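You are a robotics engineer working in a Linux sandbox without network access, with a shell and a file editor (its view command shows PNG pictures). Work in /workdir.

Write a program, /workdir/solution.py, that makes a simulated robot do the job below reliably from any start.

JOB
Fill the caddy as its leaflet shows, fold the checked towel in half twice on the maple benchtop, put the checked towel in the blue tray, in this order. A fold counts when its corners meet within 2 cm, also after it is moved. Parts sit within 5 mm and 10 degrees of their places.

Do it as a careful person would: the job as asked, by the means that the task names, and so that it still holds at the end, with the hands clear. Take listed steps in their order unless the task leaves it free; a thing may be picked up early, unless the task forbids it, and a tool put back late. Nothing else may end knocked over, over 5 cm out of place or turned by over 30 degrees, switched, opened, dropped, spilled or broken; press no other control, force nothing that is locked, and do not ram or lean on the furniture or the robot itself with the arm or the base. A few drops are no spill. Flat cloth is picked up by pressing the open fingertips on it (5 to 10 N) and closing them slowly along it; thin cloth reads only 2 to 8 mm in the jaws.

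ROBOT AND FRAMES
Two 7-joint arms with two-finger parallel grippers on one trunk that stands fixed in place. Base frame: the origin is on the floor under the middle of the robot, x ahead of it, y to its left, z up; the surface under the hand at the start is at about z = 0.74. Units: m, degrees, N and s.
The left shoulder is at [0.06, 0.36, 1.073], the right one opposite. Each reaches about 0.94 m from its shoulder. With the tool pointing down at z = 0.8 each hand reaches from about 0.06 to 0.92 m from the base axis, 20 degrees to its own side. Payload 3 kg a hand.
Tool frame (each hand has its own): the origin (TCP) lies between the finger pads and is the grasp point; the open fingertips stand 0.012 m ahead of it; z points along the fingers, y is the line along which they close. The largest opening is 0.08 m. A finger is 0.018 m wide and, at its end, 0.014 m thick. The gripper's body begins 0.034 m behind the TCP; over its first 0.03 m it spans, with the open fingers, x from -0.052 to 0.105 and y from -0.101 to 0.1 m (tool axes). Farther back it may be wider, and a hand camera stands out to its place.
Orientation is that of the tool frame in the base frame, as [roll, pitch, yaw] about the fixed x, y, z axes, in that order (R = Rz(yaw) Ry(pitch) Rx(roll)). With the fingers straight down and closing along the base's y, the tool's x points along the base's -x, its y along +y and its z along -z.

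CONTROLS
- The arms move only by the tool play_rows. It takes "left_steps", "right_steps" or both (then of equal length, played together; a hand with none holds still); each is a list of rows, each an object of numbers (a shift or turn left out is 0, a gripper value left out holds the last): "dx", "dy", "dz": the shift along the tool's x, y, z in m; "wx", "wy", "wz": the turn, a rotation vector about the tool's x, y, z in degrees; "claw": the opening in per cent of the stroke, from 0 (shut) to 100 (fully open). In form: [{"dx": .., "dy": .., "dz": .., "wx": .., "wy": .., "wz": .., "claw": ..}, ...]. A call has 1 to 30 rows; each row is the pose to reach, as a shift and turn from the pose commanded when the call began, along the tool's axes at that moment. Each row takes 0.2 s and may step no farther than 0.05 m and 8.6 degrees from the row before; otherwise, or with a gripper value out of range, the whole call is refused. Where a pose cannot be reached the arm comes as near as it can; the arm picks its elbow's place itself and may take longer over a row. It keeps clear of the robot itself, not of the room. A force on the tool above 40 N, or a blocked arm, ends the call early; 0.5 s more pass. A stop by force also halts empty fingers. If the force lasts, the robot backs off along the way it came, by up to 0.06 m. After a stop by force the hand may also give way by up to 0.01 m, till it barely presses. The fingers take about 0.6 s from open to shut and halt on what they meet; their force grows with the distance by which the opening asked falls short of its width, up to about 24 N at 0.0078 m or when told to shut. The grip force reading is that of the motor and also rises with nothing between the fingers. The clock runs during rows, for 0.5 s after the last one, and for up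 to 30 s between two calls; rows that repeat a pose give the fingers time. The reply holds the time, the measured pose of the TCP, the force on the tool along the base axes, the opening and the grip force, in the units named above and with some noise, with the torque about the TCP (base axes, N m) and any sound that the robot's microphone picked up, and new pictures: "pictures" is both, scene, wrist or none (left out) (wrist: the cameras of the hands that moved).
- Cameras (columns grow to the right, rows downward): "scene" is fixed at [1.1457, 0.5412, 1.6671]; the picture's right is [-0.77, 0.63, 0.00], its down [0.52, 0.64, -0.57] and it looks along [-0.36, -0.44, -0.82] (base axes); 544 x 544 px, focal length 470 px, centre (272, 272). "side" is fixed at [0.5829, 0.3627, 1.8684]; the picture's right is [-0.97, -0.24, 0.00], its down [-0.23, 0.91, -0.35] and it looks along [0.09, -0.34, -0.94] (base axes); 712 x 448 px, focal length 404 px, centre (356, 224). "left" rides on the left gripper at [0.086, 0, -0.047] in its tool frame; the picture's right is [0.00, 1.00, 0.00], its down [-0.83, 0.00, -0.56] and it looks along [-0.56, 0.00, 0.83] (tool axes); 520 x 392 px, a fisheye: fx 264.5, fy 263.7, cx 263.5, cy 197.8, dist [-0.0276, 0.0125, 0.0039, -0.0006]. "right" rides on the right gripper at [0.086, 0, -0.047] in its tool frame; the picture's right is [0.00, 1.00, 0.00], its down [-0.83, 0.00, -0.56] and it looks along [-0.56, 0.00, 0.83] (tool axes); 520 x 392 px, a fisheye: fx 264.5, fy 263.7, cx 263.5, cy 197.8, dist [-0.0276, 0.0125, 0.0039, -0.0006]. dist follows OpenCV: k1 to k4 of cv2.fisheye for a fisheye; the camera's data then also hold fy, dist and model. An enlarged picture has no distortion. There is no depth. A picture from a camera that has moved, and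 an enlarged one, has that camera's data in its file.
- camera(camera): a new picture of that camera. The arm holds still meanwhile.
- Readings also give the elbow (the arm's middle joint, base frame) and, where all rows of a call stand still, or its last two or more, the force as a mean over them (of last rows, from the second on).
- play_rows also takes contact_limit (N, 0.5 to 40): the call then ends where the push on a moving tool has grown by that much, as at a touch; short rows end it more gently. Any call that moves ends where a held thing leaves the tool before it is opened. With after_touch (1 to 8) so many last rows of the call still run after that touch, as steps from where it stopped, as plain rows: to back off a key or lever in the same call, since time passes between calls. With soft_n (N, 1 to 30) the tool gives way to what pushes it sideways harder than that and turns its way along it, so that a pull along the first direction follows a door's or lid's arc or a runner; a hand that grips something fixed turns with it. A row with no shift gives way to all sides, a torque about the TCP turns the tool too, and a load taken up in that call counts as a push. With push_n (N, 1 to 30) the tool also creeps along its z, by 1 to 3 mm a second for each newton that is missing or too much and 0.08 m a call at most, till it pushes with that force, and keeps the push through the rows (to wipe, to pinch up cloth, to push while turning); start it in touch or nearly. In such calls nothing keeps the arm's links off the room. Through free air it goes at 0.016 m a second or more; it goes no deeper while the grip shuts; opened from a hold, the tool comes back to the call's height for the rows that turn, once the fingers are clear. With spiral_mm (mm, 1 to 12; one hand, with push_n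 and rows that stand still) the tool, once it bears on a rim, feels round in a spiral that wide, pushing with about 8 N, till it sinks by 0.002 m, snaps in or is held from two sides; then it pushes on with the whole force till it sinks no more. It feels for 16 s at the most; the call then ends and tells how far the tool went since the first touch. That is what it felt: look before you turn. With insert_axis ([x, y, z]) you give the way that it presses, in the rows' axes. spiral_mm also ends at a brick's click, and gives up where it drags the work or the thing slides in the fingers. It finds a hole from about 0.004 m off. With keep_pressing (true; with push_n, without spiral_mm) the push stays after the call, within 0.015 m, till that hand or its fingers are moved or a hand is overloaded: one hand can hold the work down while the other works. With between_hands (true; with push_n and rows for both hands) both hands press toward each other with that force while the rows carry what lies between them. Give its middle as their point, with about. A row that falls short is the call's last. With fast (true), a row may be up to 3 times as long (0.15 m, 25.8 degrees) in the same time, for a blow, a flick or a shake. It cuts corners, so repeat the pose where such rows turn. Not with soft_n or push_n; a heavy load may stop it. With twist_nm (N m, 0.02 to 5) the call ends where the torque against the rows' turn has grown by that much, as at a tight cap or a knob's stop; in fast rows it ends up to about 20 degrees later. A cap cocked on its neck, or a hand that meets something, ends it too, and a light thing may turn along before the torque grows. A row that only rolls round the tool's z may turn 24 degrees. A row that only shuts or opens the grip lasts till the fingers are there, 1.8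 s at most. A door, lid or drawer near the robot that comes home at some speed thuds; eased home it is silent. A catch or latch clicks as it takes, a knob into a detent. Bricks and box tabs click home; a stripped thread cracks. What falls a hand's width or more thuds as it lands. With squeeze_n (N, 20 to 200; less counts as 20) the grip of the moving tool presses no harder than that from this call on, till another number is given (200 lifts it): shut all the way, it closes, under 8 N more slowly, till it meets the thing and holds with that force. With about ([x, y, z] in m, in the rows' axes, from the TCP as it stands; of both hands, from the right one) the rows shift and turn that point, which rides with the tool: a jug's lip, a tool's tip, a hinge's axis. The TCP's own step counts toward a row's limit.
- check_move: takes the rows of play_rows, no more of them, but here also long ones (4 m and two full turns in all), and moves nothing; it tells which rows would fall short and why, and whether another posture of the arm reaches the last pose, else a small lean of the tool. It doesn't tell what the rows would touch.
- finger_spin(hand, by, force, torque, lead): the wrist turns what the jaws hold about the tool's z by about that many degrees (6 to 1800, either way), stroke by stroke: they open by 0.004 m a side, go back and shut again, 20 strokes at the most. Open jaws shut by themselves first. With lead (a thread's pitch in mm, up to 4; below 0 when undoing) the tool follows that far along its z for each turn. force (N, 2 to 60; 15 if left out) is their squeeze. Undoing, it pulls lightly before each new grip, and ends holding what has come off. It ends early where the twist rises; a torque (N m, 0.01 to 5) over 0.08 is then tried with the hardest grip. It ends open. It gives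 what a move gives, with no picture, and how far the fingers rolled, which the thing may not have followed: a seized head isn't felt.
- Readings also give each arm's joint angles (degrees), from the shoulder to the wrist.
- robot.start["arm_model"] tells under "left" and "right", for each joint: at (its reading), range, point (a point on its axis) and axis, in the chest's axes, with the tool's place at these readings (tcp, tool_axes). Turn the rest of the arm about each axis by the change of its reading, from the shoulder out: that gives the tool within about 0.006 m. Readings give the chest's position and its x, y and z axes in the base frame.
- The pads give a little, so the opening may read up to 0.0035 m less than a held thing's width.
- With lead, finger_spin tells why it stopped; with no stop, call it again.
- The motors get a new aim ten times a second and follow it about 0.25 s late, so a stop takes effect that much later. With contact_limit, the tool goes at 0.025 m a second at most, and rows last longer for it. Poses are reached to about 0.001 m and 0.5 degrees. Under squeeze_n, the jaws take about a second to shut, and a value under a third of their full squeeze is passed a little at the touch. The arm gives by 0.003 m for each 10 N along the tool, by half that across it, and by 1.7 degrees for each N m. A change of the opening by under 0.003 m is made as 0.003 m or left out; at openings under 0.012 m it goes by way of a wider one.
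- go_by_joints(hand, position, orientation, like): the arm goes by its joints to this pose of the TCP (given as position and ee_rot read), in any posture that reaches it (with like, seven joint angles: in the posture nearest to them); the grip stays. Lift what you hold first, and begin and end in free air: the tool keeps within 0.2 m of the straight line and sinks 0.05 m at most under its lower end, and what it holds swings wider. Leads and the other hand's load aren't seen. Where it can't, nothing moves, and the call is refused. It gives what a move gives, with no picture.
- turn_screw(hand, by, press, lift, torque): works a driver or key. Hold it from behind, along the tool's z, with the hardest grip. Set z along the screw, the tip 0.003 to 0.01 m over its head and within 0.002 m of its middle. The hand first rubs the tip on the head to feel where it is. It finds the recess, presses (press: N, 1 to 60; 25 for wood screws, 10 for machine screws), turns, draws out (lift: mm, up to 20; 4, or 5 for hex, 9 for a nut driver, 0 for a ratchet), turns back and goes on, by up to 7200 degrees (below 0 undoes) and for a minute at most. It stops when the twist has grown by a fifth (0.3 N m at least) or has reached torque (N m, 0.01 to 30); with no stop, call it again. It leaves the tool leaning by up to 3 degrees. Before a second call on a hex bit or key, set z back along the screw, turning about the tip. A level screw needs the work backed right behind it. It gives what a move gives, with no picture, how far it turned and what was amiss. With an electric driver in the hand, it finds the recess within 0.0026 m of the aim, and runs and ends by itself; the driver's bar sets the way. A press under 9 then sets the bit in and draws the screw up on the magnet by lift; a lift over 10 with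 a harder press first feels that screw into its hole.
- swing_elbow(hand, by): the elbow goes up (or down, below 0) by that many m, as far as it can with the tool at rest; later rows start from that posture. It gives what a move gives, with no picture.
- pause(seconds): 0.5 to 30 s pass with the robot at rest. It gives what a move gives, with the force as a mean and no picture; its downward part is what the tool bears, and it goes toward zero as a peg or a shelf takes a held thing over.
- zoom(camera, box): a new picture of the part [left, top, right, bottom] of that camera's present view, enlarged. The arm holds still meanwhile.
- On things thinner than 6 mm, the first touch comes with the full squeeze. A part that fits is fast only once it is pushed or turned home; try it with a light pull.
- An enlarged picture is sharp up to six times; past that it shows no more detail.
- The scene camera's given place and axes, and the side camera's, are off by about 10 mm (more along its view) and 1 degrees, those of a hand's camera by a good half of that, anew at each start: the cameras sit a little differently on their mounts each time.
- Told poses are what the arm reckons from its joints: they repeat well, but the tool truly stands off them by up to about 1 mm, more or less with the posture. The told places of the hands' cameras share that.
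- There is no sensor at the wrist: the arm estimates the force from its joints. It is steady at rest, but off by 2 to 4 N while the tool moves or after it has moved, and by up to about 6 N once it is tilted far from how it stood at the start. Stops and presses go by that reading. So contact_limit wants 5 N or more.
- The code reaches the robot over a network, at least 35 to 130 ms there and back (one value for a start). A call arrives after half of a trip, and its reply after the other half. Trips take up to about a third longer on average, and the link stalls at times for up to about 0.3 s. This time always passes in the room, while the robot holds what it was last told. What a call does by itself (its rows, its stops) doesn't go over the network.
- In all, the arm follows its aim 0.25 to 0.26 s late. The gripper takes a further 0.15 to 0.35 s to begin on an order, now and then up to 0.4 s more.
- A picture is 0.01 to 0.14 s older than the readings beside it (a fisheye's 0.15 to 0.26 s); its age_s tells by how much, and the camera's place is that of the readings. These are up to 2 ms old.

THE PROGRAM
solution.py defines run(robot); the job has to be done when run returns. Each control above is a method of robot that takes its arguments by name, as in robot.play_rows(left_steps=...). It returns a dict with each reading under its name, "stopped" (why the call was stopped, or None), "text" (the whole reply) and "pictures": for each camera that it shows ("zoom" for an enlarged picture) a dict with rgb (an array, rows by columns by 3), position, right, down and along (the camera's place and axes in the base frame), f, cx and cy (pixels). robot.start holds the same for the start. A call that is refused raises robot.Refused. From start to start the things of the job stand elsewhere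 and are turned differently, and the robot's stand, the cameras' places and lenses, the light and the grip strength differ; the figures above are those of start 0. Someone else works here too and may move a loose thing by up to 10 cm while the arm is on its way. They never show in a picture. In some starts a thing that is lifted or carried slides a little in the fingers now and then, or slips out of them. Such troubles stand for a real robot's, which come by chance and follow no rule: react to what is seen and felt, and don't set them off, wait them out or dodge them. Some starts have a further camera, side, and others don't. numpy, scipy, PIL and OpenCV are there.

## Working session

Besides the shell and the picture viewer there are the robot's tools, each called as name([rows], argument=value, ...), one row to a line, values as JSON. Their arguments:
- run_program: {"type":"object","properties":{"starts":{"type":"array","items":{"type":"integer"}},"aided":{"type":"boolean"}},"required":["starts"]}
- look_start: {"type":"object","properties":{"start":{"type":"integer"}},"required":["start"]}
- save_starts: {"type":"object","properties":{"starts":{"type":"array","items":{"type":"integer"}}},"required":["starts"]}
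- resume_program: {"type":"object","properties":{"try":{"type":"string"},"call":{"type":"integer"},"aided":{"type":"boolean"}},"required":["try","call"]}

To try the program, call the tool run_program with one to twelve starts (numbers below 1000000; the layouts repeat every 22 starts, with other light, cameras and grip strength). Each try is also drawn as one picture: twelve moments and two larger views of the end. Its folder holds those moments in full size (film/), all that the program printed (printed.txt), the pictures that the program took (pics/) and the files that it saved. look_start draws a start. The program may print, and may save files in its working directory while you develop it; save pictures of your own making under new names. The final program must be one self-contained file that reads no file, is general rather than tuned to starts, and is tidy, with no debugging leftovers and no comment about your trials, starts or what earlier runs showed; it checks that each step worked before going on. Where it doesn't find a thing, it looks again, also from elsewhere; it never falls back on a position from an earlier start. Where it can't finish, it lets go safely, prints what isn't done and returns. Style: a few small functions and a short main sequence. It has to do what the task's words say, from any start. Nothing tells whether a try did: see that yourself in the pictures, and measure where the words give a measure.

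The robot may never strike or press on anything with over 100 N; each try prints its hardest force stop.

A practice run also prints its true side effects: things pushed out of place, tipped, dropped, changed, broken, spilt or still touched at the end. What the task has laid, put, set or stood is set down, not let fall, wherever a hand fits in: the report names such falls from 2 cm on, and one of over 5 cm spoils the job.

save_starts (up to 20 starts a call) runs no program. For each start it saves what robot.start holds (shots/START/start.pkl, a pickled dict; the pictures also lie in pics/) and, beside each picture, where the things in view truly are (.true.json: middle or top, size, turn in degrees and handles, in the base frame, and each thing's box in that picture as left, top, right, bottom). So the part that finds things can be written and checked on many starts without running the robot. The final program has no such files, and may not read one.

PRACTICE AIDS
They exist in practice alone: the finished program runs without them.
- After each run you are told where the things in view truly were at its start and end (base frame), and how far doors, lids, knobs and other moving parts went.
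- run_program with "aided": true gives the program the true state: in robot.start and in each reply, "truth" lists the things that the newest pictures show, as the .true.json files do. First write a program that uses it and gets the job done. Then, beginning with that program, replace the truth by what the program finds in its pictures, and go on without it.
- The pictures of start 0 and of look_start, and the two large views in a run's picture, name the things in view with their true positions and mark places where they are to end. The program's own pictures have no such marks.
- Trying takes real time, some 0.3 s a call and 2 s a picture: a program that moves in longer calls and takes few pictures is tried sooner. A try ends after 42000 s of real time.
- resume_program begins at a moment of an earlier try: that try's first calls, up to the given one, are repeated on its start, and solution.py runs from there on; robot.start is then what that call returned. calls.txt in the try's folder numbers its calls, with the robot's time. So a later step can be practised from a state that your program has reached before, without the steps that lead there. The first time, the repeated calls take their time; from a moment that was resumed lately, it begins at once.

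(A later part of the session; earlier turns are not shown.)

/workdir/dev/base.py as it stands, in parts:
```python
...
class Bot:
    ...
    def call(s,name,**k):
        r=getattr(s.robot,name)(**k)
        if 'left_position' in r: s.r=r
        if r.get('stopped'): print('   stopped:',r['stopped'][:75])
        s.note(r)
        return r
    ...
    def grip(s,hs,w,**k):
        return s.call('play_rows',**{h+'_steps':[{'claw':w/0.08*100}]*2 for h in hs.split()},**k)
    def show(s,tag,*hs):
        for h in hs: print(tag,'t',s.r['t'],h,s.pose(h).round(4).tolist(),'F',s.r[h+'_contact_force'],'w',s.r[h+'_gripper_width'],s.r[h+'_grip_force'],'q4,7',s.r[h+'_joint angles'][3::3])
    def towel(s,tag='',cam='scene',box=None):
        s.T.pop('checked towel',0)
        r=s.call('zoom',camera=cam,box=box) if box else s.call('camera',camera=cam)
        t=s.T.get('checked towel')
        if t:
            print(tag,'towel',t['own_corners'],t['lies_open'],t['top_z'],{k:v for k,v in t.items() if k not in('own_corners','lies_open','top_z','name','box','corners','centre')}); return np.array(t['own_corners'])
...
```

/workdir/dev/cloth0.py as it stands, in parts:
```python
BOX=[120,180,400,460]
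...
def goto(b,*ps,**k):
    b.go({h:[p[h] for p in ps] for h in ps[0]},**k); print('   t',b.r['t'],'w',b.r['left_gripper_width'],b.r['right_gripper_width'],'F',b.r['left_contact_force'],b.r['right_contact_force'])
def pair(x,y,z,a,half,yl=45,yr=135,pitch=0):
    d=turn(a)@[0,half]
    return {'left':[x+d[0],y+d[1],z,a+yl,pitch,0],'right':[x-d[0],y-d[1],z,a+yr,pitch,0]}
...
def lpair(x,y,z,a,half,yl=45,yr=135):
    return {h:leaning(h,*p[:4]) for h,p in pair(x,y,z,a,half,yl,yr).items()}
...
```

```bash
cd /workdir && cat dev/e5.py dev/e6.py dev/e7.py dev/e8.py; cat dev/plan1.py dev/e3.py; ls dev; ls tries 2>/dev/null
```

```text
def run(robot):
    b=Bot(robot); t0=time.time()
    L=np.array([0.875,0.182,0.753,-40,20,0]); R=np.array([0.613,0.185,0.753,45,20,0])
    b.go({'left':[up(L,0.2)-[0.05,0,0,0,0,0]]}); pinch(b,{'left':L},0.036)
    b.go({'right':[up(R,0.06)-[0.05,0.1,0,0,0,0]]}); pinch(b,{'right':R},0.036)
    b.towel('1','scene',BOX); b.call('camera',camera='right');b.call('camera',camera='left')
    goto(b,{'left':up(L,0.04),'right':up(R,0.04)},step=0.02)
    goto(b,pair(0.72,0.10,0.90,-70,0.138,pitch=10),step=0.02)
    b.towel('2','scene',BOX)
    goto(b,pair(0.69,0.05,1.05,-35,0.138),pair(0.66,0.04,1.14,0,0.138),step=0.02)
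    b.towel('3','scene',[120,40,480,400])
    b.call('pause',seconds=1)
    b.towel('3','scene',[120,40,480,400]); b.towel('3','side',[200,120,460,380])
    print(time.time()-t0,b.r['t'])
def run(robot):
    b=Bot(robot); t0=time.time(); H=0.136
    goto(b,pair(0.56,0.04,1.12,0,H),step=0.02)
    goto(b,pair(0.58,0.04,1.08,0,H),pair(0.64,0.04,1.04,0,H),step=0.012)
    b.towel('1','scene',BOX)
    goto(b,pair(0.79,0.04,0.90,0,H),step=0.015)
    b.towel('2','scene',BOX); b.call('camera',camera='right');b.call('camera',camera='left')
    goto(b,pair(0.66,0.04,0.81,0,H),step=0.015)
    c=b.towel('3','scene',BOX); b.call('camera',camera='right');b.call('camera',camera='left')
    x=(c[1,0]+c[2,0])/2+0.028
    goto(b,pair(x,0.04,0.775,0,H),pair(x,0.04,0.758,0,H),step=0.01)
    b.towel('4','scene',BOX)
    for w in (0.01,0.02,0.036): b.grip('left right',w)
    goto(b,pair(x,0.04,0.80,0,H),step=0.01)
    goto(b,pair(0.55,0.04,1.0,0,0.3),step=0.04)
    b.towel('5','scene',BOX); b.towel('5','side',[235,175,395,335])
    print(time.time()-t0,b.r['t'])
def run(robot):
    b=Bot(robot); t0=time.time(); H=0.134
    goto(b,lpair(0.80,0.04,1.13,0,H),lpair(0.90,0.04,1.12,0,H),step=0.02); b.show('far','left','right')
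    b.towel('0','scene',BOX)
    goto(b,lpair(0.89,0.04,1.08,0,H),lpair(0.84,0.04,1.04,0,H),step=0.012)
    b.towel('1','scene',BOX)
    goto(b,lpair(0.75,0.04,0.95,0,H),lpair(0.66,0.04,0.86,0,H),lpair(0.59,0.04,0.785,0,H),lpair(0.58,0.04,0.765,0,H),step=0.015)
    b.towel('2','scene',BOX)
    for h in SIDE: unpinch(b,h)
    goto(b,{h:up(b.pose(h),0.04) for h in SIDE},step=0.01)
    goto(b,{'left':[0.70,0.08,1.02,0,-20,0],'right':[0.5,-0.35,1.0,0,0,0]},claw=0.08)
    b.towel('5','left',[80,10,450,380]); b.towel('5','side',[235,175,395,335])
    print(time.time()-t0,b.r['t'])
def run(robot):
    b=Bot(robot); t0=time.time()
    ml,mr=np.array([0.729,0.186]),np.array([0.7005,-0.125]); d=(ml-mr)/np.linalg.norm(ml-mr); a=np.degrees(np.arctan2(d[1],d[0]))-90
    c=(ml+mr)/2; H=np.linalg.norm(ml-mr)/2-0.022
    P=lambda x,y,z,a,H=H:pair(x,y,z,a,H,-90,90)
    goto(b,P(*c,0.95,a,H+0.03))
    pinch(b,{h:np.array(p) for h,p in P(*c,0.753,a).items()},0.036)
    b.towel('1','scene',BOX)
    goto(b,P(*c,0.80,a),step=0.015)
    goto(b,P(*c,0.96,a),P(0.50,0.04,0.96,0),step=0.02)
    b.towel('2','scene',BOX)
    goto(b,P(0.49,0.04,0.84,0),step=0.02)
    goto(b,P(0.60,0.04,0.82,0),P(0.70,0.04,0.79,0),P(0.74,0.04,0.765,0),step=0.015)
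    b.towel('3','scene',BOX); b.call('camera',camera='right')
    goto(b,P(0.745,0.04,0.765,0),claw=0.012,hold=3)
    goto(b,P(0.77,0.04,0.79,0),step=0.008)
    goto(b,P(0.76,0.04,0.9,0),{'left':[0.68,0.08,1.0,0,-20,0],'right':[0.5,-0.35,1.0,0,0,0]},claw=0.08)
    b.towel('5','left',[80,10,450,380]); b.towel('5','scene',BOX)
    print(time.time()-t0,b.r['t'])
def block(x,y,z,n=(3,3,3)):
    return np.stack(np.meshgrid(*[np.linspace(*r,k) for r,k in zip((x,y,z),n)]),-1).reshape(-1,3)
def hand_points(w):
    f=np.array([[x,s*(w/2+t),z] for s in(-1,1) for x in(-.01,0,.01) for t,z in((0,.012),(.014,.012),(.014,-.004),(.02,-.013),(.026,-.022),(.026,-.034))])
    return np.vstack([f,block((-.019,.019),(-.1,.1),(-.034,-.034),(3,17,1)),block((-.024,.024),(-.1,.1),(-.07,-.07),(2,11,1)),
        block((-.055,-.03),(-.018,.018),(-.046,-.083),(2,3,2)),[[x,y,z] for y in(-.014,0,.014) for x,z in((.098,-.049),(.077,-.062),(.111,-.07))]])
PARTS={'mustard':dict(name='wholegrain mustard pot',size=(.054,.054,.076),round=True,seat=(-.0896,.030,.006)),
 'tin':dict(name='cayenne tin',size=(.03,.043,.078),round=False,seat=(-.0255,.030,.006)),
 'starch':dict(name='cornstarch shaker',size=(.049,.049,.086),round=True,seat=(.0366,.030,.006)),
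 'salt':dict(name='small salt shaker',size=(.034,.034,.068),round=True,seat=(.1005,.030,.006)),
 'tbsp':dict(name='tablespoon scoop',size=(.09,.037,.02),round=False,seat=(-.0638,-.040,.008)),
 'tsp':dict(name='teaspoon scoop',size=(.079,.026,.016),round=False,seat=(.0628,-.040,.008))}
def clearance(pts,solids):
    gap=pts[...,2]-TABLE+0.01
    for (x,y,yaw),(a,b,h),rnd in solids:
        q=(pts[...,:2]-[x,y])@turn(yaw)
        if rnd: d=np.linalg.norm(q,axis=-1)-a/2
        else: d=(np.abs(q)-[a/2,b/2]).max(-1)
        gap=np.minimum(gap,np.maximum(d,pts[...,2]-TABLE-h))
    return gap.min(-1)
def score(poses,w,solids):
    pts=np.einsum('nij,kj->nki',rotation(poses).as_matrix(),hand_points(w))+poses[:,None,:3]
    gap=clearance(pts,solids)
    reach=0.717-stretch('right',poses)
    spin=poses[:,3]-np.degrees(np.arctan2(poses[:,1]+.36,poses[:,0]-.06))
    return np.where((spin>-105)&(spin<195),np.minimum(np.minimum(gap,reach*0.8),0.012),-1)
def seat_of(caddy,k):
    return np.r_[caddy[:2]+turn(caddy[2])@PARTS[k]['seat'][:2],caddy[2]]
def plan(k,where,caddy,done):
    P=PARTS[k]; a,b,h=P['size']; at=where[k]; seat=seat_of(caddy,k)
    solids=[(where[j],PARTS[j]['size'],PARTS[j]['round']) for j in where if j!=k and j not in done]
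    solids+=[(seat_of(caddy,j),np.add(PARTS[j]['size'],[0,0,PARTS[j]['seat'][2]]),PARTS[j]['round']) for j in done]
    solids+=[(np.r_[caddy[:2]+turn(caddy[2])@[0,.03],caddy[2]],(.26,.076,.026),False),(caddy,(.26,.136,.012),False)]
    if k in('tbsp','tsp'):
        w=0.012; opts=[(np.array([u,0]),h+0.004,[yaw],0,roll*s) for u in (0.005,0.015,0.025) for yaw,s in((180,1),(0,-1)) for roll in (10,15,20,25)]
    else:
        w=a; opts=[(np.zeros(2),h-0.009,np.arange(0,360,10) if P['round'] else [90,270],p,0) for p in range(-35,36,5)]
    best=None
    for off,z,yaws,pitch,roll in opts:
        ends=[]
        for (x,y,yaw),dz,op in((at,0,w+0.016),(seat,P['seat'][2],w+0.008)):
            xy=np.array([x,y])+turn(yaw)@off
            poses=np.array([[*xy,TABLE+z+dz,(yaw+t+135)%360-135,pitch,roll] for t in yaws])
            ends.append((poses,score(poses,op,solids)))
        (A,sa),(B,sb)=ends
        tot=np.minimum(sa[:,None],sb[None])+0.1*(sa[:,None]+sb[None])-1e-5*np.abs(A[:,None,3]-B[None,:,3])-4e-5*(abs(pitch)+abs(roll))-5e-6*np.abs(A[:,None,3])
        if not P['round']: tot=np.where(np.eye(len(A))>0,tot,-9)
        i,j=np.unravel_index(tot.argmax(),tot.shape)
        if best is None or tot[i,j]>best[0]: best=(tot[i,j],A[i],B[j],w,sa[i],sb[j])
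    return best
def truth_state(T):
    f=lambda n:np.r_[T[n]['centre'][:2],T[n]['yaw']]
    return {k:f(P['name']) for k,P in PARTS.items()},f('seasoning caddy')
def fill(b):
    h='right'; done=[]
    b.go({h:[[0.68,-0.28,1.0,0,0,0]]})
    for k,P in PARTS.items():
        b.call('camera',camera='right')
        where,caddy=truth_state(b.T)
        _,A,B,w,sa,sb=plan(k,where,caddy,done)
        print(k,where[k],A.round(3),B.round(3),sa,sb)
        b.go({h:[up(A,0.11)]},claw=min(w+0.016,0.08))
        b.call('camera',camera='right')
        where2,caddy=truth_state(b.T)
        if np.abs(where2[k]-where[k])[:2].max()>0.002:
            print('MOVED',where2[k]); where=where2
            _,A,B,w,sa,sb=plan(k,where,caddy,done)
            b.go({h:[up(A,0.11)]},claw=min(w+0.016,0.08))
        b.go({h:[up(A,0.02)]},step=0.03)
        b.go({h:[A]},step=0.01)
        b.grip(h,0); b.show(' grip',h)
        lift=0.10
        b.go({h:[up(A,lift),up(B,lift-0.006)]},step=0.025)
        b.go({h:[up(B,0.03)]},step=0.02)
        b.go({h:[up(B,0.026 if w>0.02 else 0.012)]},step=0.02)
        b.call('camera',camera='right'); b.show(' over',h); print('  ',b.T[P['name']],seat_of(caddy,k))
        b.go({h:[up(B,-0.005)]},step=0.004,contact_limit=6); b.show(' in',h)
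        b.grip(h,w+0.008)
        b.go({h:[up(b.pose(h),0.10)]},step=0.02)
        b.call('camera',camera='right'); t=b.T[P['name']]; print('  ',t,seat_of(truth_state(b.T)[1],k))
        done.append(k)
    b.go({h:[[0.65,-0.3,1.0,0,0,0]]})
def run(robot):
    b=Bot(robot); t0=time.time()
    fill(b); b.call('camera',camera='scene')
    print(time.time()-t0)
base.py
cloth0.py
e1.py
e2.py
e3.py
e4.py
e5.py
e6.py
e7.py
e8.py
kin.py
mont.py
ortho1.py
ortho2.py
plan1.py
```

```bash
cd /workdir && ls runs runs/013_start0 runs/013_start0/* shots/0 shots/0/* | head -100; cat dev/mont.py dev/ortho1.py; cat runs/013_start0/printed.txt
```

```text
runs/013_start0/calls.txt
runs/013_start0/film.png
runs/013_start0/printed.txt
runs/013_start0/solution.py
shots/0/start.pkl

runs:
003_start7
004_start0
005_start0
006_start0
007_start0
008_start0
009_start0
010_start0
011_start0
012_start0
013_start0

runs/013_start0:
calls.txt
film
film.png
pics
printed.txt
solution.py

runs/013_start0/film:
00_150s.png
01_163s.png
02_163s.png
03_172s.png
04_182s.png
05_182s.png
06_195s.png
07_195s.png
08_209s.png
09_223s.png
10_223s.png
11_224s.png

runs/013_start0/pics:
151_zoom.json
151_zoom.png
162_zoom.json
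162_zoom.png
166_zoom.json
166_zoom.png
169_zoom.json
169_zoom.png
170_right.json
170_right.png
175_zoom.json
175_zoom.png
176_zoom.json
176_zoom.png

shots/0:
pics
start.pkl

shots/0/pics:
000_left.json
000_left.png
000_left.true.json
000_right.json
000_right.png
000_right.true.json
000_scene.json
000_scene.png
000_scene.true.json
000_side.json
000_side.png
000_side.true.json
import sys,cv2,numpy as np,glob
# usage: mont.py out cols size files...
out,cols,size=sys.argv[1],int(sys.argv[2]),int(sys.argv[3]); fs=sys.argv[4:]
ims=[]
for f in fs:
    im=cv2.imread(f); s=size/max(im.shape[:2]); im=cv2.resize(im,None,fx=s,fy=s,interpolation=cv2.INTER_AREA if s<1 else cv2.INTER_CUBIC)
    cv2.putText(im,f.split('/')[-1][:-4],(4,16),0,0.5,(0,255,255),1); ims.append(im)
H=max(i.shape[0] for i in ims)
ims=[cv2.copyMakeBorder(i,0,H-i.shape[0],0,size-i.shape[1],0) for i in ims]
while len(ims)%cols: ims.append(np.zeros_like(ims[0]))
cv2.imwrite(out,np.vstack([np.hstack(ims[i:i+cols]) for i in range(0,len(ims),cols)]))
import cv2,numpy as np,json
def load(f):
    p=json.load(open(f+'.json')); p['rgb']=cv2.imread(f+'.png'); return p
def proj(p,X):
    d=X-np.array(p['position']); A=np.array([p['right'],p['down'],p['along']]); c=d@A.T
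    return np.stack([p['f']*c[...,0]/c[...,2]+p['cx'],p['f']*c[...,1]/c[...,2]+p['cy']],-1)
p=load('runs/004_start0/pics/005_zoom')
a=np.radians(-96); u=np.array([np.cos(a),np.sin(a),0]); v=np.array([-np.sin(a),np.cos(a),0])
ims=[]
for z in (0.766,0.754):
    U,V=np.meshgrid(np.arange(-150,150,0.2),np.arange(85,-85,-0.2))
    X=np.array([0.854,-0.351,z])+U[...,None]*u/1000+V[...,None]*v/1000
    m=proj(p,X).astype(np.float32)
    im=cv2.remap(p['rgb'],m[...,0],m[...,1],cv2.INTER_CUBIC)
    im=cv2.convertScaleAbs(im,alpha=1.4)
    for x in range(-150,150,10):
        for y in range(-80,85,10):
            cv2.circle(im,((x+150)*5,(85-y)*5),2 if x%50 or y%50 else 4,(255,255,0),-1)
    ims.append(im)
cv2.imwrite('view/z.png',np.vstack(ims))
   t 180.8 w 0.0799 0.0795 F [0.9, -0.3, -0.4] [-1.8, -0.7, 1.8]
   stopped: stopped in row 5 (left hand): the force on the tool changed by as much as w
 pinched t 194.8 left [0.7281, 0.1638, 0.7539, -94.9, 0.1, 0.0] F [-1.2, 0.0, 6.8] w 0.0026 12.9 q4,7 [88.1, -70.7]
   stopped: stopped in row 5 (right hand): the force on the tool changed by as much as 
 pinched t 203.0 right [0.704, -0.1026, 0.7538, 84.4, 0.2, -0.1] F [-1.6, 0.6, 6.4] w 0.0026 24.2 q4,7 [88.9, -53.5]
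1 towel [[0.529, -0.113, 0.743], [0.853, -0.119, 0.741], [0.901, 0.177, 0.741], [0.56, 0.199, 0.741]] 0.92 0.765 {}
   t 204.6 w 0.0026 0.0026 F [0.6, -0.9, -1.1] [-0.6, -1.9, -1.2]
   t 209.4 w 0.0026 0.0026 F [0.8, 0.0, 0.2] [0.3, 0.6, -0.4]
2 towel [[0.479, -0.121, 0.774], [0.486, -0.098, 0.793], [0.502, 0.202, 0.774], [0.478, 0.191, 0.779]] 0.09 0.964 {}
   t 211.5 w 0.0026 0.0026 F [0.3, 0.3, -1.3] [-1.0, 1.3, 1.4]
   t 215.9 w 0.0026 0.0023 F [-1.2, -1.0, 0.3] [-0.5, -0.9, 0.5]
3 towel [[0.57, -0.122, 0.745], [0.59, -0.103, 0.743], [0.568, 0.199, 0.742], [0.57, 0.19, 0.744]] 0.5 0.768 {}
   t 217.5 w 0.0125 0.0125 F [-0.4, 0.0, -2.0] [-1.2, -0.6, 1.3]
   t 219.2 w 0.0125 0.0125 F [-0.1, -0.7, -1.1] [0.4, -1.1, 0.5]
   t 223.4 w 0.0799 0.0799 F [-0.1, -1.0, -1.1] [-2.0, 1.3, -0.8]
5 towel [[0.571, -0.122, 0.745], [0.591, -0.103, 0.743], [0.572, 0.2, 0.742], [0.573, 0.19, 0.744]] 0.53 0.754 {}
5 towel [[0.571, -0.122, 0.745], [0.591, -0.103, 0.743], [0.572, 0.2, 0.742], [0.573, 0.19, 0.744]] 0.53 0.754 {}
106.52879595756531 223.4
```

View /workdir/start0/pics/000_scene.png

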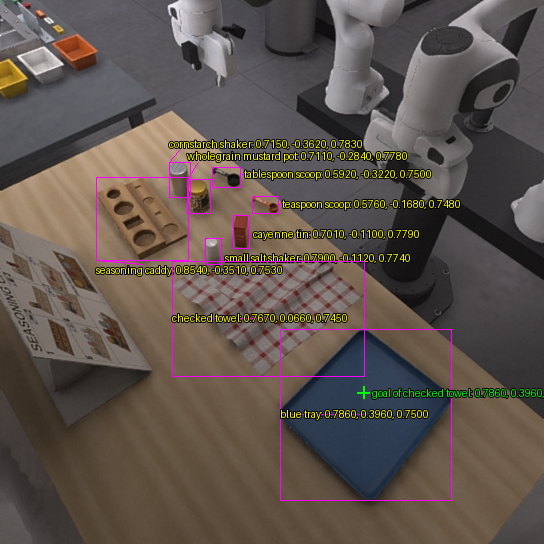

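View /workdir/start0/pics/000_side.png

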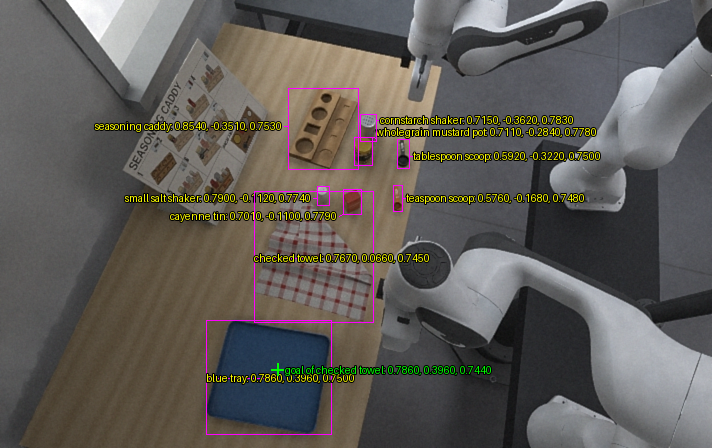

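```bash
cd /workdir && ls runs/010_start0/pics runs/011_start0/pics runs/012_start0/pics; cat runs/010_start0/printed.txt runs/011_start0/printed.txt runs/012_start0/printed.txt; python dev/mont.py view/z.png 3 520 runs/012_start0/pics/*zoom.png
```

```text
runs/010_start0/pics:
107_scene.json
107_scene.png
121_zoom.json
121_zoom.png
122_right.json
122_right.png
123_left.json
123_left.png
126_zoom.json
126_zoom.png
129_zoom.json
129_zoom.png
131_zoom.json
131_zoom.png
132_zoom.json
132_zoom.png

runs/011_start0/pics:
133_zoom.json
133_zoom.png
136_zoom.json
136_zoom.png
139_zoom.json
139_zoom.png
140_right.json
140_right.png
141_left.json
141_left.png
143_zoom.json
143_zoom.png
144_right.json
144_right.png
145_left.json
145_left.png
147_zoom.json
147_zoom.png
155_zoom.json
155_zoom.png
156_zoom.json
156_zoom.png

runs/012_start0/pics:
134_zoom.json
134_zoom.png
136_zoom.json
136_zoom.png
138_zoom.json
138_zoom.png
141_zoom.json
141_zoom.png
149_zoom.json
149_zoom.png
150_zoom.json
150_zoom.png
   stopped: stopped in row 6 (left hand): the force on the tool changed by as much as w
 pinched t 127.7 left [0.8782, 0.1809, 0.7559, -39.9, 19.9, -0.4] F [0.0, 1.0, 8.6] w 0.0023 15.5 q4,7 [48.1, -33.9]
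   stopped: stopped in row 5 (right hand): the force on the tool changed by as much as 
 pinched t 140.1 right [0.6152, 0.1867, 0.7558, 44.9, 20.1, 0.3] F [-0.6, 0.2, 7.8] w 0.0023 23.6 q4,7 [79.8, 5.4]
1 towel [[0.609, 0.219, 0.743], [0.808, 0.117, 0.755], [0.909, -0.115, 0.741], [0.892, 0.193, 0.741]] 0.67 0.763 {}
   t 141.5 w 0.0023 0.0023 F [0.8, 0.3, -2.5] [-0.5, -0.7, 0.0]
   t 143.9 w 0.0023 0.0023 F [-2.2, -0.6, -2.2] [2.6, 2.4, -1.8]
2 towel [[0.575, 0.079, 0.882], [0.804, 0.03, 0.748], [0.907, -0.11, 0.741], [0.849, 0.157, 0.867]] 0.49 0.901 {}
   t 148.2 w 0.0023 0.0023 F [1.7, -2.5, -1.8] [-1.3, 4.4, -1.8]
3 towel [[0.636, -0.099, 1.104], [0.657, -0.125, 0.814], [0.649, 0.172, 0.788], [0.643, 0.178, 1.108]] 0.14 1.145 {}
3 towel [[0.636, -0.098, 1.104], [0.654, -0.126, 0.815], [0.674, 0.174, 0.788], [0.643, 0.178, 1.108]] 0.14 1.145 {}
3 towel [[0.636, -0.098, 1.104], [0.654, -0.126, 0.815], [0.672, 0.174, 0.788], [0.643, 0.178, 1.108]] 0.14 1.145 {}
94.41935873031616 149.9
   t 151.8 w 0.0023 0.0023 F [0.5, -3.1, -0.3] [0.6, 1.4, -1.1]
   t 154.7 w 0.0023 0.0023 F [-0.5, -1.5, -1.1] [-2.2, 3.3, -2.0]
1 towel [[0.615, -0.099, 1.005], [0.6, -0.137, 0.741], [0.592, 0.172, 0.743], [0.624, 0.177, 1.008]] 0.18 1.046 {}
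   t 158.2 w 0.0023 0.0023 F [1.0, -2.0, -0.1] [-0.6, 1.6, 1.7]
2 towel [[0.766, -0.099, 0.866], [0.601, -0.137, 0.741], [0.58, 0.175, 0.743], [0.774, 0.176, 0.867]] 0.57 0.905 {}
   t 161.3 w 0.0023 0.0023 F [1.4, -3.1, 0.0] [-0.7, 2.9, 0.7]
3 towel [[0.636, -0.099, 0.774], [0.601, -0.137, 0.741], [0.58, 0.175, 0.743], [0.643, 0.176, 0.778]] 0.5 0.816 {}
   t 163.7 w 0.0023 0.0023 F [-0.6, -0.8, 4.3] [2.0, 3.2, 0.2]
4 towel [[0.592, -0.107, 0.742], [0.602, -0.14, 0.741], [0.579, 0.175, 0.743], [0.598, 0.184, 0.741]] 0.5 0.766 {}
   t 184.4 w 0.0363 0.0363 F [0.2, 0.5, -1.6] [-0.8, -0.4, -0.3]
   t 187.2 w 0.0363 0.0363 F [0.0, -1.1, -1.1] [-0.2, -0.2, 0.7]
5 towel [[0.572, -0.116, 0.742], [0.602, -0.141, 0.741], [0.578, 0.174, 0.742], [0.595, 0.184, 0.741]] 0.52 0.759 {}
5 towel [[0.572, -0.116, 0.742], [0.602, -0.141, 0.741], [0.578, 0.174, 0.742], [0.595, 0.184, 0.741]] 0.52 0.759 {}
116.39571189880371 187.2
   t 154.2 w 0.0023 0.0023 F [0.6, 1.2, -0.9] [0.7, 1.4, 1.6]
far t 154.2 left [0.9006, 0.1741, 1.1207, 49.1, 16.7, 28.0] F [0.6, 1.2, -0.9] w 0.0023 15.2 q4,7 [54.5, 54.3]
far t 154.2 right [0.8999, -0.0936, 1.1196, 129.5, -17.1, 36.4] F [0.7, 1.4, 1.6] w 0.0023 24.0 q4,7 [54.7, -109.3]
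0 towel [[0.899, -0.096, 1.078], [0.9, -0.124, 0.804], [0.972, 0.168, 0.775], [0.902, 0.172, 1.085]] 0.18 1.116 {}
   t 157.1 w 0.0023 0.0023 F [0.6, -0.9, -2.0] [0.8, 0.7, 0.8]
1 towel [[0.824, -0.098, 1.001], [0.858, -0.114, 0.741], [0.939, 0.169, 0.741], [0.828, 0.173, 1.006]] 0.3 1.042 {}
   t 163.3 w 0.0023 0.0023 F [1.2, -0.6, 0.2] [0.1, 0.9, 0.6]
2 towel [[0.556, -0.105, 0.741], [0.859, -0.116, 0.741], [0.915, 0.174, 0.741], [0.56, 0.183, 0.741]] 0.94 0.77 {}
   stopped: stopped in row 4 (left hand): the force on the tool changed by as much as w
 unpinched t 167.1 left [0.5657, 0.1903, 0.7538, 45.0, 0.3, -0.1] F [1.1, -3.2, 5.8] w 0.0442 0.0 q4,7 [127.9, 56.8]
   stopped: stopped in row 3 (right hand): the force on the tool changed by as much as 
 unpinched t 170.5 right [0.5666, -0.109, 0.7539, 134.7, -0.3, 0.4] F [-1.2, 2.3, 2.8] w 0.0432 0.1 q4,7 [120.7, -91.2]
   t 172.1 w 0.0442 0.0436 F [0.4, 0.2, -2.3] [-1.1, -0.9, -1.0]
   t 176.5 w 0.0799 0.0795 F [-0.4, 0.9, -0.5] [-0.1, 0.4, -1.6]
5 towel [[0.513, -0.113, 0.742], [0.858, -0.118, 0.741], [0.915, 0.174, 0.741], [0.543, 0.198, 0.741]] 0.98 0.752 {}
5 towel [[0.513, -0.113, 0.742], [0.858, -0.118, 0.741], [0.915, 0.174, 0.741], [0.543, 0.198, 0.741]] 0.98 0.752 {}
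65.23520421981812 176.5
```

View /workdir/view/z.png

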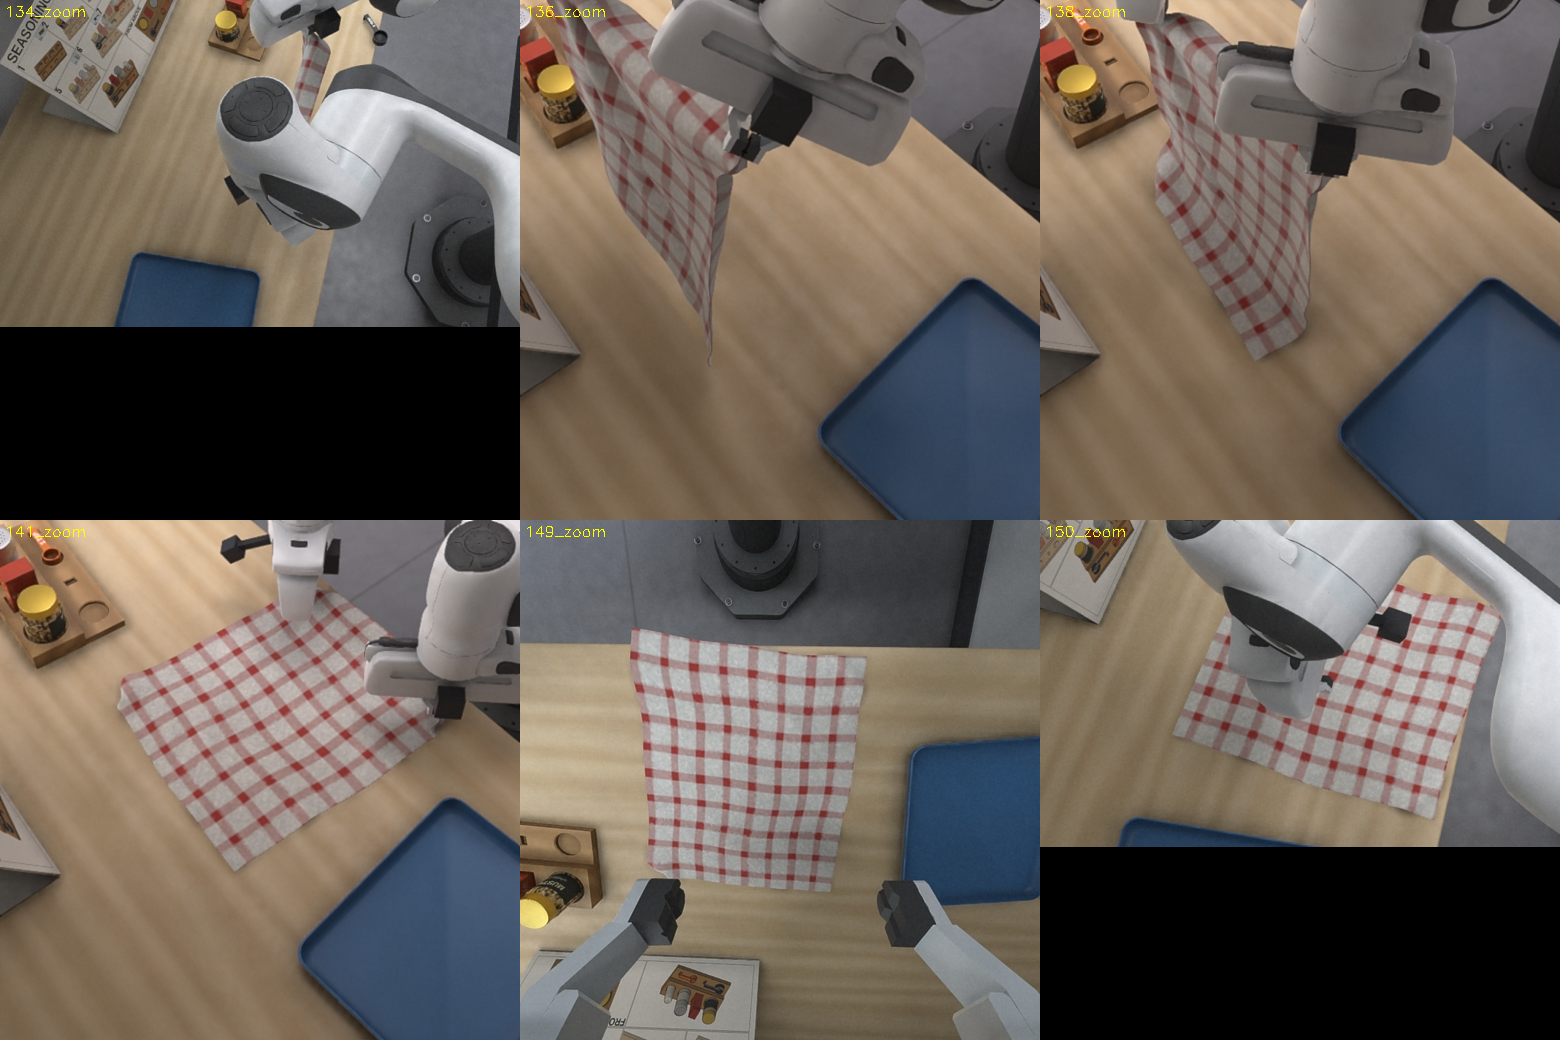

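```bash
cd /workdir && cat > dev/crop.py <<'E'
import sys,cv2,numpy as np,json
def load(f):
    p=json.load(open(f+'.json')); p['rgb']=cv2.imread(f+'.png'); return p
def proj(p,X):
    d=np.asarray(X)-np.array(p['position']); A=np.array([p['right'],p['down'],p['along']]); c=d@A.T
    xy=c[...,:2]/c[...,2:]
    if p.get('dist') is not None and len(p.get('dist')):
        r=np.linalg.norm(xy,axis=-1,keepdims=True)+1e-9; t=np.arctan(r); k=p['dist']
        xy=xy/r*t*(1+k[0]*t**2+k[1]*t**4+k[2]*t**6+k[3]*t**8)
    return xy*[p['f'],p.get('fy',p['f'])]+[p['cx'],p['cy']]
def crop(f,X,r=0.07,n=400):
    p=load(f); c=proj(p,X); s=p['f']*r/np.linalg.norm(np.array(X)-p['position'])
    g=np.linspace(-s,s,n); U,V=np.meshgrid(c[0]+g,c[1]+g)
    im=cv2.remap(p['rgb'],U.astype('f4'),V.astype('f4'),cv2.INTER_CUBIC); im=cv2.convertScaleAbs(im,alpha=1.3)
    cv2.circle(im,(n//2,n//2),3,(0,255,0),-1); cv2.putText(im,f[5:8]+f.split('/')[-1],(4,16),0,0.5,(0,255,255),1); return im
def sheet(ims,cols=4):
    while len(ims)%cols: ims.append(np.zeros_like(ims[0]))
    cv2.imwrite('view/z.png',np.vstack([np.hstack(ims[i:i+cols]) for i in range(0,len(ims),cols)]))
E
python - <<'E'
import sys; sys.path.insert(0,'dev')
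from crop import *
sheet([crop('runs/010_start0/pics/121_zoom',[0.808,0.117,0.755]),crop('runs/010_start0/pics/122_right',[0.808,0.117,0.755]),crop('runs/010_start0/pics/123_left',[0.808,0.117,0.755]),crop('runs/010_start0/pics/126_zoom',[0.804,0.03,0.748]),
crop('runs/010_start0/pics/131_zoom',[0.654,-0.126,0.815]),crop('runs/011_start0/pics/136_zoom',[0.6,-0.137,0.741]),crop('runs/011_start0/pics/139_zoom',[0.6,-0.137,0.741]),crop('runs/011_start0/pics/140_right',[0.6,-0.137,0.741]),
crop('runs/012_start0/pics/136_zoom',[0.9,-0.124,0.804]),crop('runs/012_start0/pics/138_zoom',[0.858,-0.114,0.741]),crop('runs/012_start0/pics/141_zoom',[0.859,-0.116,0.741]),crop('runs/012_start0/pics/149_zoom',[0.859,-0.116,0.741])])
E
```

```text
(no output)
```

View /workdir/view/z.png

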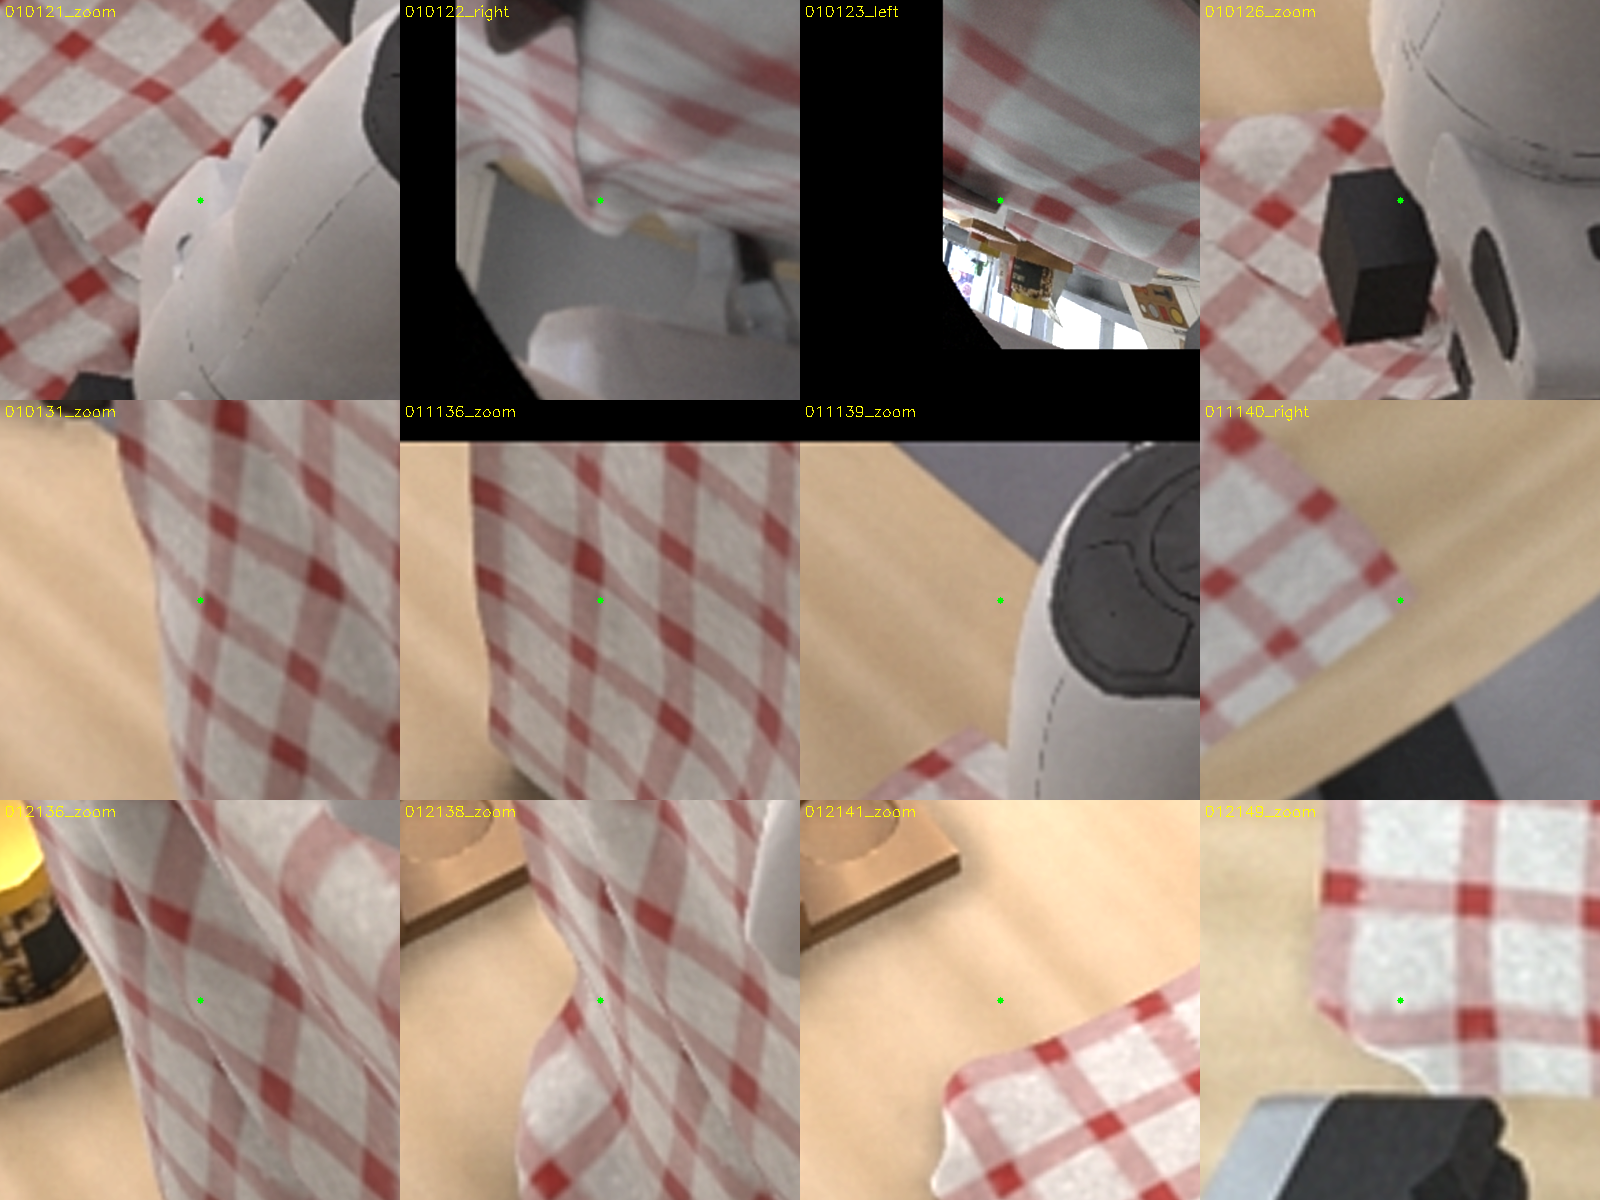

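```bash
cd /workdir
cat > dev/e9.py <<'E'
def run(robot):
    b=Bot(robot); t0=time.time(); H=0.136
    goto(b,pair(0.48,0.04,1.13,0,H),pair(0.48,0.04,0.88,0,H),step=0.03)
    b.towel('0','scene',BOX)
    goto(b,lpair(0.60,0.04,0.85,0,H),lpair(0.75,0.04,0.83,0,H),lpair(0.82,0.04,0.82,0,H),lpair(0.90,0.04,0.805,0,H),step=0.02); b.show('far','left','right')
    b.towel('1','scene',BOX)
    goto(b,lpair(0.875,0.04,0.775,0,H),step=0.008); b.show('far','left','right')
    b.towel('2','scene',BOX); b.call('camera',camera='right'); b.call('camera',camera='left')
    b.grip('left right',0.02)
    b.towel('3','scene',BOX)
    goto(b,lpair(0.875,0.04,0.83,0,H),step=0.01)
    goto(b,{'left':[0.74,0.08,1.02,0,-20,0],'right':[0.5,-0.35,1.0,0,0,0]},claw=0.08)
    b.towel('5','left',[80,10,450,380]); b.towel('5','scene',BOX)
    print(time.time()-t0,b.r['t'])
E
cat dev/base.py dev/cloth0.py dev/e9.py > solution.py
```

```text
(no output)
```

resume_program(try="010_start0", call=108, aided=true)

```text
start 0: the program ran to its end; ended at 171 s after 14 calls; force stops 0; side effects: none; picture: runs/014_start0/film.png
truly, at the start (base frame, m): seasoning caddy middle [0.854, -0.351, 0.753], turned -96.0 degrees; wholegrain mustard pot middle [0.711, -0.284, 0.778], turned -96.0 degrees; cayenne tin middle [0.701, -0.11, 0.779], turned -48.0 degrees; cornstarch shaker middle [0.715, -0.362, 0.783], turned -67.0 degrees; small salt shaker middle [0.79, -0.112, 0.774], turned -52.0 degrees; tablespoon scoop middle [0.592, -0.322, 0.75], turned -74.0 degrees; teaspoon scoop middle [0.576, -0.168, 0.748], turned -74.0 degrees; checked towel middle [0.767, 0.066, 0.745], its own corners [[0.588, 0.21, 0.744], [0.809, 0.107, 0.763], [0.916, -0.11, 0.741], [0.9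, 0.207, 0.741]], 65% lying open; maple benchtop top [0.93, 0.0, 0.74], turned -90.0 degrees; linen tray top [0.786, 0.396, 0.744], turned -85.0 degrees; blue tray middle [0.786, 0.396, 0.75], turned -85.0 degrees
truly, at the end (base frame, m): seasoning caddy middle [0.854, -0.351, 0.753], turned -96.0 degrees; wholegrain mustard pot middle [0.891, -0.264, 0.784], turned -88.0 degrees; cayenne tin middle [0.887, -0.328, 0.785], turned -95.0 degrees; cornstarch shaker middle [0.882, -0.389, 0.789], turned -65.0 degrees; small salt shaker middle [0.875, -0.454, 0.78], turned -45.0 degrees; tablespoon scoop middle [0.542, -0.371, 0.75], turned -48.0 degrees; teaspoon scoop middle [0.81, -0.409, 0.754], turned -95.0 degrees; checked towel middle [0.792, 0.037, 0.742], its own corners [[0.846, -0.115, 0.747], [0.633, -0.127, 0.741], [0.616, 0.188, 0.743], [0.871, 0.174, 0.742]], 79% lying open; maple benchtop top [0.93, 0.0, 0.74], turned -90.0 degrees; linen tray top [0.786, 0.396, 0.744], turned -85.0 degrees; blue tray middle [0.786, 0.396, 0.75], turned -85.0 degrees
   t 153.8 w 0.0023 0.0023 F [0.0, -3.3, 1.2] [-2.1, 1.2, 0.1]
0 towel [[0.456, -0.099, 0.843], [0.472, -0.124, 0.554], [0.49, 0.174, 0.528], [0.465, 0.177, 0.849]] 0.15 0.886 {}
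   t 159.9 w 0.0023 0.0023 F [0.6, 0.0, -2.1] [1.4, 1.7, 1.3]
far t 159.9 left [0.9001, 0.1758, 0.8047, 48.1, 14.5, 24.4] F [0.6, 0.0, -2.1] w 0.0023 15.4 q4,7 [55.4, 53.3]
far t 159.9 right [0.9, -0.0952, 0.8062, 128.9, -18.4, 38.6] F [1.4, 1.7, 1.3] w 0.0023 23.8 q4,7 [53.1, -102.8]
1 towel [[0.898, -0.099, 0.768], [0.633, -0.127, 0.741], [0.616, 0.188, 0.743], [0.902, 0.17, 0.768]] 0.79 0.801 {}
   t 161.6 w 0.0023 0.0023 F [1.8, -1.4, -1.3] [-0.2, 2.6, 2.5]
far t 161.6 left [0.8759, 0.1759, 0.775, 46.2, 9.5, 15.4] F [1.8, -1.4, -1.3] w 0.0023 15.2 q4,7 [53.3, 54.7]
far t 161.6 right [0.8747, -0.0965, 0.7746, 132.2, -12.1, 25.4] F [-0.2, 2.6, 2.5] w 0.0023 24.1 q4,7 [53.2, -106.8]
2 towel [[0.865, -0.104, 0.743], [0.633, -0.127, 0.741], [0.616, 0.188, 0.743], [0.871, 0.174, 0.742]] 0.78 0.775 {}
3 towel [[0.859, -0.107, 0.743], [0.633, -0.127, 0.741], [0.616, 0.188, 0.743], [0.871, 0.174, 0.742]] 0.79 0.77 {}
   t 165.9 w 0.0205 0.0205 F [1.0, -1.0, -2.2] [1.0, 1.3, -0.4]
SHORT left [  0.74   0.08   1.02   0.   -20.     0.  ] [  0.7622   0.0963   0.9859   7.9    -14.8      2.3   ] [0.73766827] t: 170.5
left_position: [0.7622, 0.0963, 0.9859]
left_ee_rot: [-177.7, -14.8, -172.1]
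left_contact_force: [0.7, 1.6, -1.1]
left_torque: [-0.11, 0.22, 0.06]
left_gripper_width: 0.0799
left_grip_force: 0.1
left_joint angles: [16.7, 65.5, 5.2, 25.7, 4.0, 101.0, 27.9]
left_elbow: [0.366, 0.26, 1.129]
le
SHORT right [ 0.5  -0.35  1.    0.    0.    0.  ] [ 0.5483 -0.3152  0.9796 17.3    -1.4     3.2   ] [0.37674926] t: 170.5
left_position: [0.7622, 0.0963, 0.9859]
left_ee_rot: [-177.7, -14.8, -172.1]
left_contact_force: [0.7, 1.6, -1.1]
left_torque: [-0.11, 0.22, 0.06]
left_gripper_width: 0.0799
left_grip_force: 0.1
left_joint angles: [16.7, 65.5, 5.2, 25.7, 4.0, 101.0, 27.9]
left_elbow: [0.366, 0.26, 1.129]
le
   t 170.5 w 0.0799 0.0799 F [0.7, 1.6, -1.1] [-0.4, 1.6, -0.6]
5 towel [[0.846, -0.115, 0.747], [0.633, -0.127, 0.741], [0.616, 0.188, 0.743], [0.871, 0.174, 0.742]] 0.79 0.768 {}
5 towel [[0.846, -0.115, 0.747], [0.633, -0.127, 0.741], [0.616, 0.188, 0.743], [0.871, 0.174, 0.742]] 0.79 0.768 {}
58.81097364425659 170.5
```

```bash
cd /workdir && python dev/mont.py view/z.png 3 520 runs/014_start0/pics/*.png
```

```text
(no output)
```

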